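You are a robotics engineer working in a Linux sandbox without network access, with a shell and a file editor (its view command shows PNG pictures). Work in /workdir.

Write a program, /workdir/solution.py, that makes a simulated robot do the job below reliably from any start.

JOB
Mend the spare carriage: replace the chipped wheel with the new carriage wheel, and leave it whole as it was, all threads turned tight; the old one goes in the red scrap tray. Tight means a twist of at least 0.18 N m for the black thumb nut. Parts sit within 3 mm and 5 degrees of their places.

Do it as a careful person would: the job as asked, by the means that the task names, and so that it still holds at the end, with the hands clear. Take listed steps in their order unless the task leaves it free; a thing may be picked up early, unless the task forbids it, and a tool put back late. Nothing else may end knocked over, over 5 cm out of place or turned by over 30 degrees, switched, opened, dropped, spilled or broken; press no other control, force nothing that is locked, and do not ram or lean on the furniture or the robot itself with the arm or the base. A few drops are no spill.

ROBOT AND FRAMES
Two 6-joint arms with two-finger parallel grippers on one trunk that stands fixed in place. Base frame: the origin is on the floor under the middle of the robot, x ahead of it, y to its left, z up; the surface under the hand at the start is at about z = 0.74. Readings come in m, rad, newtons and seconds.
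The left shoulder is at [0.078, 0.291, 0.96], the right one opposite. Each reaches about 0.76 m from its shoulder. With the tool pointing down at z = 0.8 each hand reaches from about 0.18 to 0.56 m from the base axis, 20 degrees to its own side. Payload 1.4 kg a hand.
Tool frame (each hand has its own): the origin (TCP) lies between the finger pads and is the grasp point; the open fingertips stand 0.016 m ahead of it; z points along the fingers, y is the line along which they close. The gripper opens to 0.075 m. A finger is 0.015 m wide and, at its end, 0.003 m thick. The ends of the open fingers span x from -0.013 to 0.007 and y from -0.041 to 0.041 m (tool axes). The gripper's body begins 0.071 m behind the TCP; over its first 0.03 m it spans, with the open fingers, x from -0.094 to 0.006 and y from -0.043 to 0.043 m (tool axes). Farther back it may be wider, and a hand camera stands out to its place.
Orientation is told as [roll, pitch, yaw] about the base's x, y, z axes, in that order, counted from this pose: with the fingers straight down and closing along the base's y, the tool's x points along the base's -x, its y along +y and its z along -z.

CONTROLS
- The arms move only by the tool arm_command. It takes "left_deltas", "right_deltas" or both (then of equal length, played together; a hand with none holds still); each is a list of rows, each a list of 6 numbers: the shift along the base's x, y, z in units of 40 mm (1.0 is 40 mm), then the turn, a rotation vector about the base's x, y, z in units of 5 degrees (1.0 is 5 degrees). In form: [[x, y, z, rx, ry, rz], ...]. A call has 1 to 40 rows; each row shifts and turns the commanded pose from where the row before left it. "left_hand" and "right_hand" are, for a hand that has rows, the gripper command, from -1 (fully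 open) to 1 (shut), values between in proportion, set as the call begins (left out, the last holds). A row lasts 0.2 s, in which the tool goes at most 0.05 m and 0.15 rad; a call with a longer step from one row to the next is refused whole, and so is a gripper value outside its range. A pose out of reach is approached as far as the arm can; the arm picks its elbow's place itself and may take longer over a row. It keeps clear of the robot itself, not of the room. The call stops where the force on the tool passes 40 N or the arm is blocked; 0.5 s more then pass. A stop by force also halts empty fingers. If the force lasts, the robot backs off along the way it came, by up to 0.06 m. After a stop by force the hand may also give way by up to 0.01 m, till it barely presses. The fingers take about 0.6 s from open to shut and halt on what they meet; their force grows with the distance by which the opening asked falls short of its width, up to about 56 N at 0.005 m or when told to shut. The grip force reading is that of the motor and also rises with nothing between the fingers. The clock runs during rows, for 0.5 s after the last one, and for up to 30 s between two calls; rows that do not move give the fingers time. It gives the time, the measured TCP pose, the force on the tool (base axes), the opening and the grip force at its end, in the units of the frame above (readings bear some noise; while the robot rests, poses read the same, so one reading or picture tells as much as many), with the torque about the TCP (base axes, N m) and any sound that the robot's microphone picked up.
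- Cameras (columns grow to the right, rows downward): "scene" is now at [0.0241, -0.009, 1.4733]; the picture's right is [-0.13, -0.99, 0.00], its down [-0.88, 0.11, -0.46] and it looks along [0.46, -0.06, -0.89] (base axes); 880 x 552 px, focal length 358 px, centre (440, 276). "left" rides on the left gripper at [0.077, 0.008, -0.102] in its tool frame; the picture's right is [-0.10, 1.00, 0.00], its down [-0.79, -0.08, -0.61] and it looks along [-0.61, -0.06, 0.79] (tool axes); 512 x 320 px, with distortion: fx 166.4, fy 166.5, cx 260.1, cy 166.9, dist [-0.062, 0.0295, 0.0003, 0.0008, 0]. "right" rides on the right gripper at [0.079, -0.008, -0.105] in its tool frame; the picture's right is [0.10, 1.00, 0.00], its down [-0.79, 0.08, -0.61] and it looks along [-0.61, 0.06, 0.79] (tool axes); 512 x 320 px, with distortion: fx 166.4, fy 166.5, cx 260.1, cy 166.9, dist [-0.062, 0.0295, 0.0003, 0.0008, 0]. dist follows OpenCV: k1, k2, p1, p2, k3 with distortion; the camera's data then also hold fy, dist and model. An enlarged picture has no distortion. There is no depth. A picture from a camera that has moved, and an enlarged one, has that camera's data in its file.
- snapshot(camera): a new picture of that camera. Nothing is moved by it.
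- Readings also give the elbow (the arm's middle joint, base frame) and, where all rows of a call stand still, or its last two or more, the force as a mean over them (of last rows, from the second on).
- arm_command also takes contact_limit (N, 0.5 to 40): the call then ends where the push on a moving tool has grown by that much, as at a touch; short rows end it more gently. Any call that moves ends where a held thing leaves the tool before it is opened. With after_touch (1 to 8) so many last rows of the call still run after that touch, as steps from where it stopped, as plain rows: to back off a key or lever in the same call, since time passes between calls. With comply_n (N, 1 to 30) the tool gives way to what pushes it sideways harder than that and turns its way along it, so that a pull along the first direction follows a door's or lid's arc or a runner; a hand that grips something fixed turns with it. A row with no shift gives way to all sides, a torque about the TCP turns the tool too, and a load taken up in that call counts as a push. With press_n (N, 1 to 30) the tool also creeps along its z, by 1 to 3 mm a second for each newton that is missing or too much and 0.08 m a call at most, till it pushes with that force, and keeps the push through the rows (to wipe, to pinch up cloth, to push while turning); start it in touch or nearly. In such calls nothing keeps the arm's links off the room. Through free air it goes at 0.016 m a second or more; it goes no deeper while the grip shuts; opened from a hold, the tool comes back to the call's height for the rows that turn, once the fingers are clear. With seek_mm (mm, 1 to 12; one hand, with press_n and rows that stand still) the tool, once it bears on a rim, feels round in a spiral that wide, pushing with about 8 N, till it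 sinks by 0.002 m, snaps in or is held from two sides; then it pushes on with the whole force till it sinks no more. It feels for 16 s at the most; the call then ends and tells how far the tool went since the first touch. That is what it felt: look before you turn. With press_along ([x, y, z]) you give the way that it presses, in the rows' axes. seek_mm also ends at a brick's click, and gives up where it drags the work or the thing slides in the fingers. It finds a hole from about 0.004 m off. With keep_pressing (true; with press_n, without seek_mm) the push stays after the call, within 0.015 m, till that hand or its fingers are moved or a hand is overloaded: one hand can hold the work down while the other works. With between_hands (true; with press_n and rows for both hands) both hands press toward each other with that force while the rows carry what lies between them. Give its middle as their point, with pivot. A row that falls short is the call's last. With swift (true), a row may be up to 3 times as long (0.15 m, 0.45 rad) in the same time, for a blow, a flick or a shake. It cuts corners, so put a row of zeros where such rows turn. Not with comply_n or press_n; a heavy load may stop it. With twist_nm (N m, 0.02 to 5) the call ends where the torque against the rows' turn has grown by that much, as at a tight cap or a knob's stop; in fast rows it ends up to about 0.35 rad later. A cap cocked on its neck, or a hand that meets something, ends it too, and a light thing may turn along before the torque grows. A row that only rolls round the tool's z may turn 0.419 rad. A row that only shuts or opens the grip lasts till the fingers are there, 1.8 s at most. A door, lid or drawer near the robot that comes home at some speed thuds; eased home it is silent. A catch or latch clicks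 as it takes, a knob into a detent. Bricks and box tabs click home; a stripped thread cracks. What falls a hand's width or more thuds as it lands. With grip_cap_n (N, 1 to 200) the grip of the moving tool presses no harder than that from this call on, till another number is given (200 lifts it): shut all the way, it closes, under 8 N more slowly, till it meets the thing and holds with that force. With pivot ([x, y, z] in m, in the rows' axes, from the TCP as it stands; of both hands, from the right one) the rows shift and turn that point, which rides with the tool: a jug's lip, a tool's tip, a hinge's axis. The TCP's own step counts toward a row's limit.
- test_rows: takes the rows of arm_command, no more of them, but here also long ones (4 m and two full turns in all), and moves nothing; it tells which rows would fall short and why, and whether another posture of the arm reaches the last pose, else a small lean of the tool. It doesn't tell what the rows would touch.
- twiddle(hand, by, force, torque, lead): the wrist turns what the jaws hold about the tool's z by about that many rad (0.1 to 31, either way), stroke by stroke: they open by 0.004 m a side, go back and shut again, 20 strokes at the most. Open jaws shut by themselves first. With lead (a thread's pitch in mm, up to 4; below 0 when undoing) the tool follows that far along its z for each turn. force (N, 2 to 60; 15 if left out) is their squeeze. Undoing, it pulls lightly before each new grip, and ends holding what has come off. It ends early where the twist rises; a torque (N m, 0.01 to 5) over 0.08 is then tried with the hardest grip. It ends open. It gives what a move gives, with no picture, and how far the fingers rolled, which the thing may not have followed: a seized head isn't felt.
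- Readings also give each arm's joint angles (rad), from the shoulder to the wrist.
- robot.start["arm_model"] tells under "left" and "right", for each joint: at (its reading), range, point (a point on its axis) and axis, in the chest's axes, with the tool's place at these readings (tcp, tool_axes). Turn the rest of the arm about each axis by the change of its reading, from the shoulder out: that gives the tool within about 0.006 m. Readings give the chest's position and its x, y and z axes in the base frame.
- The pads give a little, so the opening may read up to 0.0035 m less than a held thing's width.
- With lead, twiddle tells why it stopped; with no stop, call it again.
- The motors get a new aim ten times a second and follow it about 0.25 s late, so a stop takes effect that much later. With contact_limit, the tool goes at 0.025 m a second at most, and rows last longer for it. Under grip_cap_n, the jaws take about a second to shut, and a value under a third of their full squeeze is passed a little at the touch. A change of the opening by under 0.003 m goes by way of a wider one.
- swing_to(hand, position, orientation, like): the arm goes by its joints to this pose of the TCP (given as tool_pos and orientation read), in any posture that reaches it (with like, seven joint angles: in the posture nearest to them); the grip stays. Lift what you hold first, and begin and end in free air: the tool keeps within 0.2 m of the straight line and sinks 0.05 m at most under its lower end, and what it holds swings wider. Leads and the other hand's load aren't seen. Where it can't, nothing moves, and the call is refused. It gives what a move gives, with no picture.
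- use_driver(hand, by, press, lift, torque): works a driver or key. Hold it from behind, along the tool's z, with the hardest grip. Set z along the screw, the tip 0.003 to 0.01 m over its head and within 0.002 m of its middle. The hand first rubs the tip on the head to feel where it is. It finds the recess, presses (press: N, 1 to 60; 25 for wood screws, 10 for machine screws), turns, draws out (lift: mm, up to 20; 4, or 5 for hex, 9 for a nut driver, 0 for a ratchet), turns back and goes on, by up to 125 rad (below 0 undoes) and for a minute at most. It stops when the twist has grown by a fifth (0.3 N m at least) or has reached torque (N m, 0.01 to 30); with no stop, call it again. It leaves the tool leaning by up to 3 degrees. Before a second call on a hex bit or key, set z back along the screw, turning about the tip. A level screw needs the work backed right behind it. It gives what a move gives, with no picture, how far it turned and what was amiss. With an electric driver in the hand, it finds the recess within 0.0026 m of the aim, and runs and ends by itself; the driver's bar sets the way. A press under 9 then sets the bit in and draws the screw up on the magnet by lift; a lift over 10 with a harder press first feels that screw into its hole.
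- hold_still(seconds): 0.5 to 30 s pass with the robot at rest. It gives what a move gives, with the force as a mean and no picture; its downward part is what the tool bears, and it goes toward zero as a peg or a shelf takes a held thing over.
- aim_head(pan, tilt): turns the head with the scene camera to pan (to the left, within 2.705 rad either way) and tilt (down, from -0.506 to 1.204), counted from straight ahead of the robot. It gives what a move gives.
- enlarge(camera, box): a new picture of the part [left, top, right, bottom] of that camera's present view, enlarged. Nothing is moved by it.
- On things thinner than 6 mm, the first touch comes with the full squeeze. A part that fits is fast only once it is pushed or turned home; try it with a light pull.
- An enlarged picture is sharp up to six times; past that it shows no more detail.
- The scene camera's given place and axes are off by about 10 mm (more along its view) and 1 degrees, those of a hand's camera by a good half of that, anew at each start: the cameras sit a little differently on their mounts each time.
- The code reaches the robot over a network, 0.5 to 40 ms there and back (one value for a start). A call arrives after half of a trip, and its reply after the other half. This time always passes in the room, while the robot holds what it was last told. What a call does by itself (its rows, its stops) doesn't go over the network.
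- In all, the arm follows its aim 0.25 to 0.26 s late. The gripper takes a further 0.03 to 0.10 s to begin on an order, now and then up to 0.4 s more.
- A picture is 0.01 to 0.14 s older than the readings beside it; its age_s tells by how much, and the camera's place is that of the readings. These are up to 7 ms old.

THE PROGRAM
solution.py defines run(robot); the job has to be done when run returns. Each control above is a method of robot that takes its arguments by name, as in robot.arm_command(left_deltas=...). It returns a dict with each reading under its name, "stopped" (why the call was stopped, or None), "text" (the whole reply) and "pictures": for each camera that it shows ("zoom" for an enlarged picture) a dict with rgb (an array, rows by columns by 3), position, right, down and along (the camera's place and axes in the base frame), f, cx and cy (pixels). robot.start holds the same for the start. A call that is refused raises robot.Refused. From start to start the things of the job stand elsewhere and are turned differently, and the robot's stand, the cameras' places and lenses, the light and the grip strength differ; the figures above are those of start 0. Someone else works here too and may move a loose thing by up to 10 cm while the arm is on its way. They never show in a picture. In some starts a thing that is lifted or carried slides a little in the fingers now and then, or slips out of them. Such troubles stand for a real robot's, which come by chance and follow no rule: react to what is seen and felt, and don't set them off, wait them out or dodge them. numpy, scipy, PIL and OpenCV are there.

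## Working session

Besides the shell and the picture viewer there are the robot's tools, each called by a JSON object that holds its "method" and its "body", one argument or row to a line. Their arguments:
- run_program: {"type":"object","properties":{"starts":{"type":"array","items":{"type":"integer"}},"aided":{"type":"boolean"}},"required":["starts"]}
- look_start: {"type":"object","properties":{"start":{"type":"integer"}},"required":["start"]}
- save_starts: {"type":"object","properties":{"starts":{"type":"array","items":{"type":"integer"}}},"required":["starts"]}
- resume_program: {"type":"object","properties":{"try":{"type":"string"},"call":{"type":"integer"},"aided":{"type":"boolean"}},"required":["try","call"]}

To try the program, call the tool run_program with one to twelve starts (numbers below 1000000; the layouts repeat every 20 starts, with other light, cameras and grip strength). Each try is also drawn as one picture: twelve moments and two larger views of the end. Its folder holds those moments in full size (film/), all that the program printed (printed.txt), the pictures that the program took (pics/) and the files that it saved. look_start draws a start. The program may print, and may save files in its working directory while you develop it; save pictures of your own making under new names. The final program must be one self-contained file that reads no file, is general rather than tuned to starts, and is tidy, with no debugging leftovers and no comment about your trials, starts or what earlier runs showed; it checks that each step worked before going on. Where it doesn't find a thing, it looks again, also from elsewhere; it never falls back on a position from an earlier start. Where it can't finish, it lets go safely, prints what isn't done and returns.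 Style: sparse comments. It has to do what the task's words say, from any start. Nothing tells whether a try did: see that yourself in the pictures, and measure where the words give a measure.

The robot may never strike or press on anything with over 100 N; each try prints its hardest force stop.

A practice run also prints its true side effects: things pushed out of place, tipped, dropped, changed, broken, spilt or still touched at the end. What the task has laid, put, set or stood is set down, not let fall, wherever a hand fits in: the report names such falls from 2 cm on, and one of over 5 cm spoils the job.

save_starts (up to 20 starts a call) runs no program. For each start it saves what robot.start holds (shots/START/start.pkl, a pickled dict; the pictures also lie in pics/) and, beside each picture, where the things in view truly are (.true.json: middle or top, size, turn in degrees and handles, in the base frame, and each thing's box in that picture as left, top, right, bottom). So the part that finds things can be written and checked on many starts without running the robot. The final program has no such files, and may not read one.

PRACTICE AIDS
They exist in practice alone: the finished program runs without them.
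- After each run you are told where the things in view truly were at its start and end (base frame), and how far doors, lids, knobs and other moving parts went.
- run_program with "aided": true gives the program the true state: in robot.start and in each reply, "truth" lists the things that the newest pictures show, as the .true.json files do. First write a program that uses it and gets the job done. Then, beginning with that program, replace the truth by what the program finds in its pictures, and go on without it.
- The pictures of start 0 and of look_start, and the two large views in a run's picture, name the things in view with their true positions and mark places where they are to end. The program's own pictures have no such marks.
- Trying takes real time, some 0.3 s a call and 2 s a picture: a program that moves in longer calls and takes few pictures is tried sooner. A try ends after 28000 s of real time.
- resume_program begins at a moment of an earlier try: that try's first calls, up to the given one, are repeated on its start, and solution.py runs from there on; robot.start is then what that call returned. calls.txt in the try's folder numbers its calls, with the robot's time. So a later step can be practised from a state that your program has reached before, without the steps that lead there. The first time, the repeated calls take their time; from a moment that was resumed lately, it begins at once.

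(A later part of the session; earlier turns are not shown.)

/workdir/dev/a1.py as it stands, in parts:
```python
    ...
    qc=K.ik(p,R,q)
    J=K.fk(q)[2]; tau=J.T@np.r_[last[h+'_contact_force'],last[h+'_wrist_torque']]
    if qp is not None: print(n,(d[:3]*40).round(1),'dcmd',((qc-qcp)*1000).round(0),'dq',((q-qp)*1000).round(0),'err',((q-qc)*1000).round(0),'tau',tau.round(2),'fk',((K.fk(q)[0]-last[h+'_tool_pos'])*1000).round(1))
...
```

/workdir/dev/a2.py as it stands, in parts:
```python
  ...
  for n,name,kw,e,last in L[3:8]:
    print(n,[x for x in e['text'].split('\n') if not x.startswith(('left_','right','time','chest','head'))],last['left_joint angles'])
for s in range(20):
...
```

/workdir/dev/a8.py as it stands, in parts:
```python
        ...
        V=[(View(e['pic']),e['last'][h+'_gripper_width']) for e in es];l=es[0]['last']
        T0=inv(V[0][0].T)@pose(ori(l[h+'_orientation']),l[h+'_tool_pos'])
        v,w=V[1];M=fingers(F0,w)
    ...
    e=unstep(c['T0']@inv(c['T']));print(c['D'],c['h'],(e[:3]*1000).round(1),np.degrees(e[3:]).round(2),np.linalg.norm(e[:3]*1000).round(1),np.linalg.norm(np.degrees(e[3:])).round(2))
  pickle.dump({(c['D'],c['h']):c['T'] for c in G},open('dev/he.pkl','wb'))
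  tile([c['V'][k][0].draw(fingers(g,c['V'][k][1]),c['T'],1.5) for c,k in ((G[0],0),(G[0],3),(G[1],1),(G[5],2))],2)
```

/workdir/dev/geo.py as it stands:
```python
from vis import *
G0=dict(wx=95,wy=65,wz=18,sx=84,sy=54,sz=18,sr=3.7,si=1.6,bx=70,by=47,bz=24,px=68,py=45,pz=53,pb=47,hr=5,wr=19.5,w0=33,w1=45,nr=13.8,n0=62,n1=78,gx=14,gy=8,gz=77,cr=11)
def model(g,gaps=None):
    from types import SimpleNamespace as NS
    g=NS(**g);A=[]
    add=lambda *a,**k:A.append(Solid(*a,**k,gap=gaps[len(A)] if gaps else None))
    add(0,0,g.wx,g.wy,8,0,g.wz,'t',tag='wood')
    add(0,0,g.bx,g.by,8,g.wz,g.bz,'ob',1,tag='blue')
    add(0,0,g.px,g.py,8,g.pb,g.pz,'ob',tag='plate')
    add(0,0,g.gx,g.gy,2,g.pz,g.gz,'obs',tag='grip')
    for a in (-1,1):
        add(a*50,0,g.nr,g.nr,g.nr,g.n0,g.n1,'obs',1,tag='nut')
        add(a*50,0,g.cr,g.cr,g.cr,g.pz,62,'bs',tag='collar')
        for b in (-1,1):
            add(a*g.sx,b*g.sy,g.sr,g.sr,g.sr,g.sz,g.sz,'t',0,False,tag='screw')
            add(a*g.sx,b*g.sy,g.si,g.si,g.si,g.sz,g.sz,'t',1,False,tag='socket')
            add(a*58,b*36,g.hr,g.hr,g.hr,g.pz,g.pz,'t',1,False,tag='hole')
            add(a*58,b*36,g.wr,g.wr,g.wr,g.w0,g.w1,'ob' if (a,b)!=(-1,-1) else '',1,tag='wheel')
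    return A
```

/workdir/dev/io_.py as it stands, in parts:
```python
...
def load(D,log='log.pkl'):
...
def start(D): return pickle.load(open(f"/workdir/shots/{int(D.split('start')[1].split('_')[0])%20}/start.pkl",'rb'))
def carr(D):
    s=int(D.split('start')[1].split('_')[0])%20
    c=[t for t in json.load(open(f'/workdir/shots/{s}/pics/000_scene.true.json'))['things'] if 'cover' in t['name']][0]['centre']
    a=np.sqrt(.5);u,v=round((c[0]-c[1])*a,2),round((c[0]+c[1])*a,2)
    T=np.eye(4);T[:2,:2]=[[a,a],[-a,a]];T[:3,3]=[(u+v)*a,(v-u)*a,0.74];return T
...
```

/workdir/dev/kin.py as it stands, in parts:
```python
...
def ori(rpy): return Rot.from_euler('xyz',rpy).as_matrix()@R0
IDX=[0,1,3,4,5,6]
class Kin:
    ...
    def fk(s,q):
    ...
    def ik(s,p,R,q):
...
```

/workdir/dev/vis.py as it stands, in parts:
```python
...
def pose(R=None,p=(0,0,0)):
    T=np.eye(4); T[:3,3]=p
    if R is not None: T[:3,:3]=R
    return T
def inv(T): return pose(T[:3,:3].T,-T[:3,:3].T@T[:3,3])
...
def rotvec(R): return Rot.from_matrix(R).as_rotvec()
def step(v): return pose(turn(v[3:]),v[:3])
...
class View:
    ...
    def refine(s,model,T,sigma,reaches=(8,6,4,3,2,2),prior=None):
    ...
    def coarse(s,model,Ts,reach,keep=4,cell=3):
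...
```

View /workdir/dev/t.png

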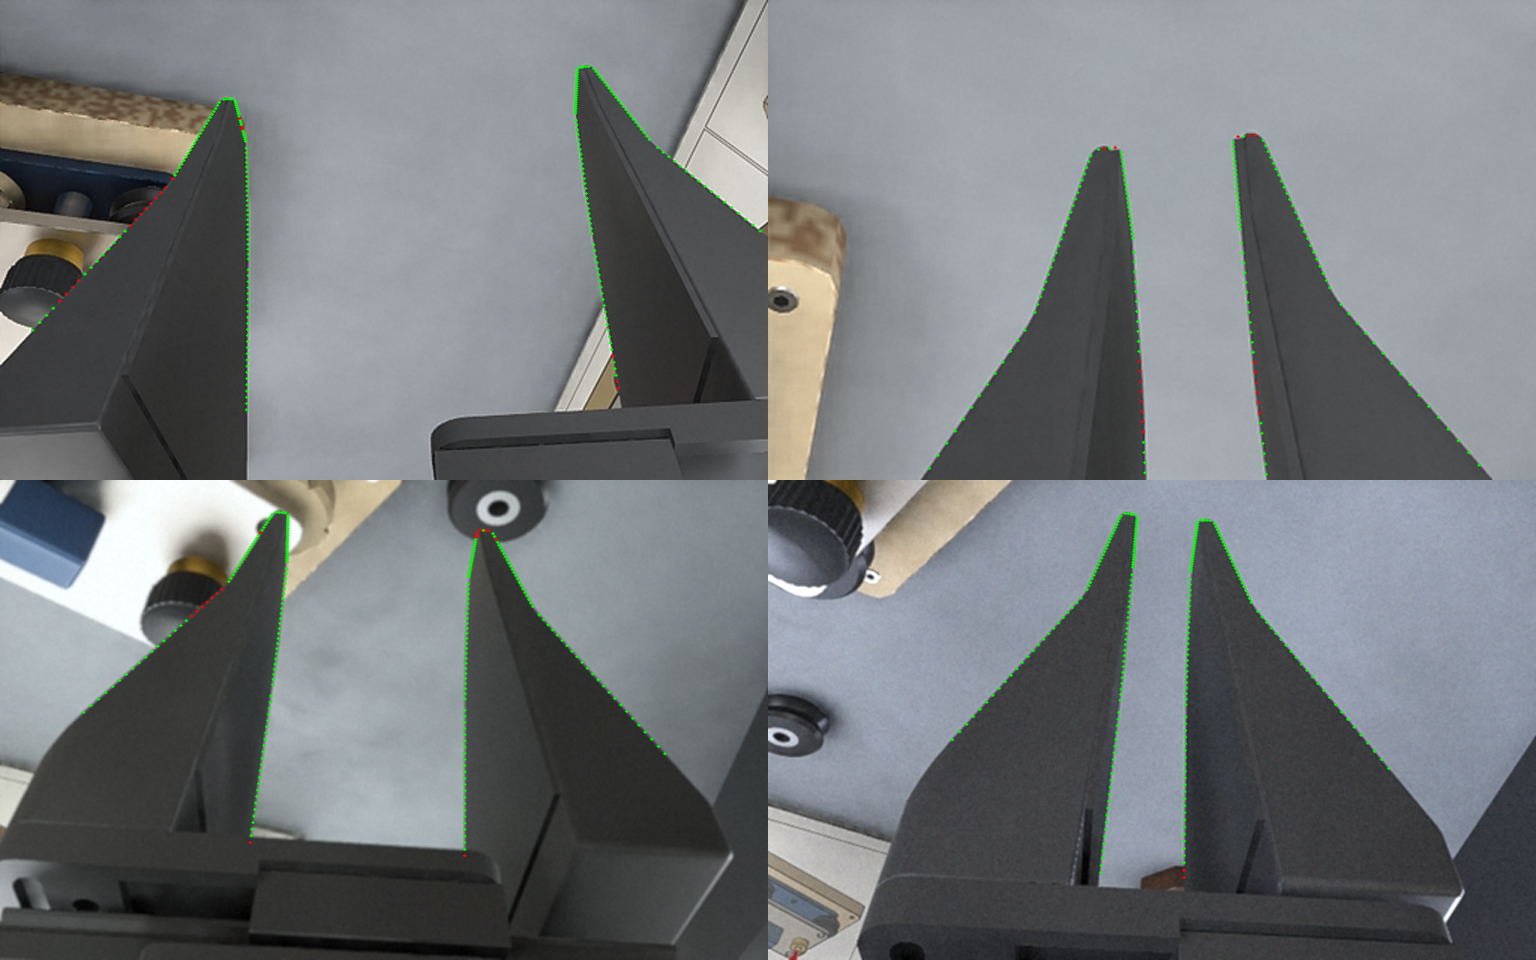

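```bash
cd /workdir; sed -i "s/^G0=.*/G0=dict(wx=94.9,wy=65,wz=17.6,sx=84,sy=54,sz=18.5,sr=3.5,si=1.3,bx=69.6,by=45.7,bz=25.4,px=67.9,py=44.85,pz=53,pb=46.5,hr=5.1,wr=19.3,w0=34,w1=44.1,nr=13.8,n0=64,n1=77.4,gx=13.7,gy=7.76,gz=75.8,cr=10.84)/" dev/geo.py
cat > dev/a9.py <<'E'
from io_ import *
from geo import *
from kin import Kin,IDX,ori
M=model(G0);HE=pickle.load(open('dev/he.pkl','rb'));out={}
for D in sorted(glob.glob('runs/00[67]_*')):
    C=carr(D);E=load(D);S=start(D)
    if '007' in D: E=E[:10]+E[14:21]
    for e in E:
        h=e['cam'];l=e['last'];he=HE[D.replace('006','007'),h];Tr=pose(ori(l[h+'_orientation']),l[h+'_tool_pos'])
        v=View(e['pic']);T0=he@inv(Tr)@C
        Ts=[]
        for a in (-.06,0,.06):
            for k in (.95,1,1.05):
                T=T0@step(np.array([0,0,0,0,0,a]));T[:3,3]*=k;Ts.append(T)
        T,q,H=max((v.refine(M,T,[.02]*3+[.1]*3) for sc,T in v.coarse(M,Ts,45,keep=2)),key=lambda r:r[1])
        out.setdefault((int(D.split('start')[1]),h),[]).append((C@inv(T)@he,Tr,np.array(l[h+'_joint angles'])[IDX],q,np.r_[l[h+'_contact_force'],l[h+'_wrist_torque']]))
pickle.dump(out,open('dev/kd.pkl','wb'))
E
python3 dev/a9.py
cat > dev/a10.py <<'E'
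from io_ import *
from vis import *
from kin import Kin,IDX,ori
out=pickle.load(open('dev/kd.pkl','rb'))
for (s,h),L in out.items():
    K=Kin(start(f'start{s}'),h);R=[]
    for Tt,Tr,q,ql,F in L:
        Tt=Tt@pose(None,[-.0015,0,-.0012])
        qr=K.ik(Tr[:3,3],Tr[:3,:3],q);qt=K.ik(Tt[:3,3],Tt[:3,:3],q);d=(qt-qr)*1000
        if s in (0,) and h=='left':print(qr.round(2),d.round(0),round(d[1:4].sum()),round(ql,2),((Tt-Tr)[:3,3]*1000).round(1))
        if qr[2]>.8:R.append(np.r_[d,d[1:4].sum(),(Tt-Tr)[:3,3]*1000])
    print(s,h,np.mean(R,0).round(0),np.std(R,0).round(1))
E
python3 dev/a10.py
```

```text
[ 0.61  0.7   1.33  1.04  1.66 -0.17] [   2.   71. -113.  108.   59.  -53.] 65 0.88 [7.1 8.8 2.2]
[ 0.63  0.84  1.09  1.16  1.63 -0.16] [   2.   88. -145.  125.   59.  -56.] 68 0.92 [6.7 8.8 0.7]
[ 0.67  1.11  0.59  1.37  1.69 -0.12] [   3.  336. -639.  377.   59.  -56.] 74 0.97 [ 2.3 11.9 -4.7]
[0.61 0.94 0.87 1.38 1.61 0.61] [   3.  115. -201.  149.   62.  -55.] 62 0.96 [ 5.9  9.6 -0.7]
[0.47 0.83 1.09 1.26 1.48 0.48] [  10.   88. -147.  121.   61.  -51.] 61 0.96 [ 3.8  6.7 -1.1]
[ 0.63  0.68  1.4   0.98  1.53 -0.92] [   0.   70. -106.  107.   59.  -57.] 71 0.91 [ 7.4  8.3 -0.1]
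[ 0.79  0.82  1.09  1.26  1.65 -0.78] [  -3.   86. -138.  114.   63.  -59.] 62 0.97 [11.5  7.   1.5]
[ 0.72  0.71  1.23  1.23  1.56 -0.85] [   4.   77. -119.  107.   63.  -57.] 65 0.96 [8.7 5.9 1.9]
[0.5  0.76 1.16 1.18 1.48 1.03] [   8.   81. -133.  119.   63.  -52.] 67 0.94 [ 1.9  7.9 -4. ]
[0.54 0.67 1.37 0.96 1.57 1.06] [   4.   69. -107.  105.   59.  -56.] 67 0.93 [ 2.7  9.1 -4.9]
[ 0.63  0.98  0.74  1.42  1.6  -0.15] [   1.  151. -273.  184.   61.  -54.] 61 0.94 [7.4 9.2 0.1]
[ 0.71  0.91  0.99  1.29  1.63 -0.08] [   1.   97. -162.  129.   61.  -58.] 64 0.92 [8.6 8.6 0.9]
[ 0.57  0.78  1.13  1.22  1.53 -0.22] [   7.   86. -141.  119.   59.  -52.] 64 0.93 [6.4 6.8 0.6]
[0.6  0.09 1.98 0.74 1.57 0.  ] [ -2.  59. -59.  67.  57. -58.] 68 0.89 [ 6.3 10.9 -3.6]
[ 0.61  0.27  1.96  0.43  1.57 -0.  ] [  0.  57. -68.  79.  56. -59.] 68 0.93 [ 6.1 10.  -6. ]
[0.58 0.28 1.92 0.59 1.83 0.62] [  3.  57. -67.  74.  54. -59.] 64 0.89 [ 3.8  9.3 -3.6]
[ 0.64  0.29  1.91  0.6   1.31 -0.62] [  3.  56. -67.  81.  61. -60.] 70 0.89 [ 6.7  9.  -5.6]
[ 0.61  0.1   2.29  0.49  1.57 -0.  ] [ -3.  58. -61.  70.  57. -63.] 67 0.8 [ 6.7 11.1 -1.7]
[ 0.2   0.25  2.11  0.56  1.3  -0.9 ] [ 26.  50. -61.  72.  60. -33.] 60 0.73 [ 1.   2.4 -2.5]
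[1.02 0.26 2.1  0.57 1.85 0.91] [-18.  46. -49.  63.  57. -83.] 60 0.77 [11.9 14.6 -2.5]
[ 0.61  0.09  2.22  0.22  1.57 -0.  ] [  2.  59. -59.  70.  54. -60.] 69 0.88 [ 6.1  9.1 -7.7]
[0.61 0.31 1.85 0.85 1.8  1.03] [  1.  58. -72.  77.  56. -60.] 64 0.88 [ 4.2  9.9 -1.5]
[ 0.61  0.31  1.86  0.85  1.35 -1.03] [  3.  58. -72.  81.  62. -57.] 68 0.86 [ 7.3  8.3 -1.6]
0 left [   3.   71. -102.   97.   59.  -57.   66.    6.    9.   -2.] [ 7.5 17.2 41.9 24.4  2.8  8.3  3.1  2.7  2.3  2.7]
2 left [ -9.   0.  -1.   8. -11.  36.   7.  -1.   1.   0.] [2.8 2.8 3.4 4.2 4.5 4.5 2.2 1.1 1.  0.8]
5 left [ 10.   9. -18.  15.  38.   0.   7.   1.   1.   0.] [ 2.1  6.3 11.7  5.9  2.7  2.6  2.3  0.9  0.8  0.9]
0 right [ 0.  1. -3. 16. 19. 27. 13. -0. -3.  0.] [2.2 2.8 4.2 3.3 3.  1.5 2.  1.1 0.8 1. ]
1 left [ -2. -21.  27. -20.  -4.  41. -14.  -3.   0.   1.] [1.6 1.6 2.4 2.8 3.2 2.5 2.3 1.  0.8 0.5]
1 right [ -7.  38. -52.  62.  22. -44.  48.   4.  -8.  -4.] [ 5.2  5.7 10.5  7.2  1.7  5.2  3.   2.   2.   1.3]
11 left [ 16. -18.  22. -29.  10. -36. -25.  -1.  -4.   2.] [1.5 4.6 5.3 5.  4.5 2.7 3.5 1.2 0.6 1. ]
11 right [ -17.   49.  -60.   61.   -3. -104.   50.    6.   -7.   -4.] [15.7 38.4 89.  98.7 29.6 19.1 47.2  1.6  3.2  5.7]
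2 right [ 22. -11.  17. -29.  27. -73. -23.  -0.   4.   2.] [ 4.  14.2 35.  34.7  8.1  4.4 13.3  1.6  1.2  2.8]
4 left [ 14.  17. -24.  31.  64.  23.  24.   2.   4.  -0.] [5.1 1.8 2.9 2.4 3.2 4.8 2.1 1.9 1.1 1. ]
4 right [ -6.  13. -10.  30.  30.  19.  32.   1.  -8.  -3.] [3.  2.9 8.5 7.6 2.7 2.7 2.7 1.9 1.2 1.4]
5 right [ 39. -46.  53. -67.  50.  32. -60.  -4.   7.   6.] [ 6.5  8.2 10.2  9.   4.8  6.   5.5  1.4  2.2  1.1]
7 left [-31.   7.  -2.  26. -39.   3.  31.  -3.   7.  -3.] [3.6 3.3 7.4 5.9 3.5 4.5 3.9 0.8 2.4 1.4]
7 right [ 43. -64.  71. -99.  32.  87. -91.  -8.  14.   8.] [ 9.7 13.2 17.5 13.9  5.4  9.5  9.   2.5  3.9  1.3]
8 left [ 17. -13.  10. -11.  19. -40. -14.  -0.  -2.   2.] [2.6 4.  3.9 3.8 3.4 2.7 3.  1.2 0.7 0.5]
8 right [ 17. -21.  29. -32.  36.  58. -24.  -2.   3.   2.] [1.4 4.8 5.7 4.6 2.5 2.2 3.8 0.8 1.2 0.7]
```

```bash
cd /workdir; cat > dev/a11.py <<'E'
from io_ import *
from vis import *
from kin import Kin,IDX,ori
from scipy.optimize import least_squares
out=pickle.load(open('dev/kd.pkl','rb'))
allx=[]
for (s,h),L in out.items():
    K=Kin(start(f'start{s}'),h)
    L=[(Tt@pose(None,[-.0015,0,-.0012]),K.ik(Tr[:3,3],Tr[:3,:3],q)) for Tt,Tr,q,ql,F in L if ql>.7]
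    def res(x):
        r=[]
        for Tt,q in L:
            p,R,J=K.fk(q+x[:6]+x[9:15]*(q-[.5,.4,1.7,.7,1.57,0]));T=pose(R,p+x[6:9])@step(x[15:21])
            r.append(np.r_[(Tt-T)[:3,3]*1000,rotvec(Tt[:3,:3]@T[:3,:3].T)*1000])
        return np.array(r)
    o=[]
    for g,t in ((1e-6,1e-6),(.02,1e-6),(1e-6,1)):
        sg=np.r_[[.015,.015,.015,.05,.05,.05],[.015]*3,[g]*6,np.array([.002]*3+[.004]*3)*t]
        r=least_squares(lambda y:np.r_[(res(y*sg)/[.5,.5,.5,2.5,2.5,2.5]).ravel(),y],np.zeros(21));x=r.x*sg
        o.append(res(x).std(0).round(1))
    allx.append(x*1000)
    print(s,h,len(L),(x[:9]*1000).round(0),*o)
print(np.mean(allx,0).round(1),np.std(allx,0).round(1))
E
python3 dev/a11.py
```

```text
0 left 23 [ 10.  12.  -0.  56.  59. -49.  13.  -5.   1.] [1.1 1.2 1.1 2.2 3.  2.3] [1.  1.  0.9 2.1 2.8 2.4] [1.1 1.2 1.1 2.3 3.  2.3]
2 left 20 [ -5.   8.   5. -10. -10.  41.  -1.   2.   3.] [0.3 0.7 0.4 3.  2.1 3.3] [0.3 0.6 0.4 2.3 1.5 2.9] [0.3 0.6 0.4 1.8 1.7 3.2]
5 left 23 [ 8.  3.  3.  1. 37. -2.  1. -2.  1.] [0.7 0.8 0.4 2.4 2.2 2.3] [0.6 0.7 0.3 2.  1.8 2. ] [0.7 0.8 0.4 2.3 1.8 2.3]
0 right 4 [ 6.  8. -3.  6. 21. 33.  1. -2.  2.] [0.4 0.7 0.4 2.4 2.3 1. ] [0.3 0.6 0.3 1.4 1.1 0.7] [0.3 0.6 0.4 1.9 1.5 1. ]
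1 left 8 [  2.   4.   2. -24.  -2.  44.  -4.   4.   1.] [0.3 0.6 0.2 3.  1.6 2.4] [0.2 0.4 0.2 1.7 1.1 2.3] [0.2 0.4 0.2 2.  1.2 2.4]
1 right 4 [  4.  11.   2.  35.  24. -34.  10.   3.   2.] [0.5 0.7 0.3 1.6 1.7 1.8] [0.2 0.3 0.2 1.  1.  1.1] [0.1 0.2 0.2 1.3 1.3 1.9]
11 left 9 [  6.  -6.   9. -32.   6. -46.  -5.  -1.  -0.] [0.3 0.4 0.4 3.2 2.6 2.2] [0.3 0.3 0.3 1.9 1.3 1.6] [0.3 0.4 0.4 1.9 1.1 2.1]
11 right 3 [  3.   5.  -3.  50.  17. -99.  11.   3.  -0.] [0.2 0.1 0.2 1.9 0.9 0.8] [0.1 0.1 0.1 1.1 0.5 0.8] [0.1 0.1 0.2 1.4 0.5 0.8]
2 right 3 [ 12.   8.  -4. -36.  26. -86.  -8.   0.   2.] [0.3 0.3 0.4 1.2 2.2 1.3] [0.2 0.1 0.3 0.3 1.1 0.8] [0.1 0.1 0.4 0.7 1.1 1.3]
4 left 9 [20. -7.  8. 21. 65. 28.  7. -2. -2.] [0.4 0.5 0.2 2.6 1.8 2.2] [0.3 0.4 0.2 1.3 1.2 2. ] [0.2 0.4 0.2 1.7 0.8 2.3]
4 right 5 [ 16. -11.  12.  32.  35.  39.  10.  -1.  -4.] [0.4 0.7 1.  2.3 1.5 2.1] [0.3 0.4 0.5 1.  1.8 1.4] [0.4 0.6 1.  2.2 1.1 2.1]
5 right 4 [ 15.   5.  -3. -66.  43.   9. -16.  -1.   3.] [0.4 0.1 0.3 2.2 1.5 3. ] [0.3 0.2 0.3 1.2 1.4 2.1] [0.3 0.1 0.3 1.5 0.9 3. ]
7 left 8 [ -5.   5.   5.  19. -33.  28.   6.   7.  -1.] [0.5 0.4 0.3 2.  1.4 3.3] [0.3 0.3 0.2 1.1 1.3 3.1] [0.3 0.4 0.3 1.4 1.  3.3]
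7 right 4 [  3.   2.  -7. -90.  17.  47. -24.  -2.   2.] [0.2 0.4 0.2 2.2 2.5 1.2] [0.3 0.3 0.2 1.1 1.5 1. ] [0.2 0.3 0.3 1.5 1.4 1.1]
8 left 8 [  5.   4.  -2. -20.  16. -51.  -6.  -1.   0.] [0.3 0.5 0.2 3.2 1.8 3.3] [0.3 0.4 0.2 1.8 1.8 3.1] [0.1 0.4 0.3 2.1 1.3 3.3]
8 right 4 [  8.   3.  -1. -28.  33.  48.  -7.  -2.   1.] [0.2 0.2 0.3 2.9 1.9 1.7] [0.2 0.1 0.2 1.8 1.  1.7] [0.2 0.1 0.3 2.6 1.1 1.7]
[ 6.7  3.5  1.5 -5.3 22.2 -3.1 -0.8  0.   0.6 -0.   0.  -0.  -0.  -0.  -0.   0.1 -0.1 -1.1 -0.1  2.8  0. ] [ 6.7  6.1  5.2 39.4 23.9 48.5 10.   3.   1.8  0.   0.   0.   0.   0.   0.   0.5  0.2  0.7  0.9  1.3  0.3]
```

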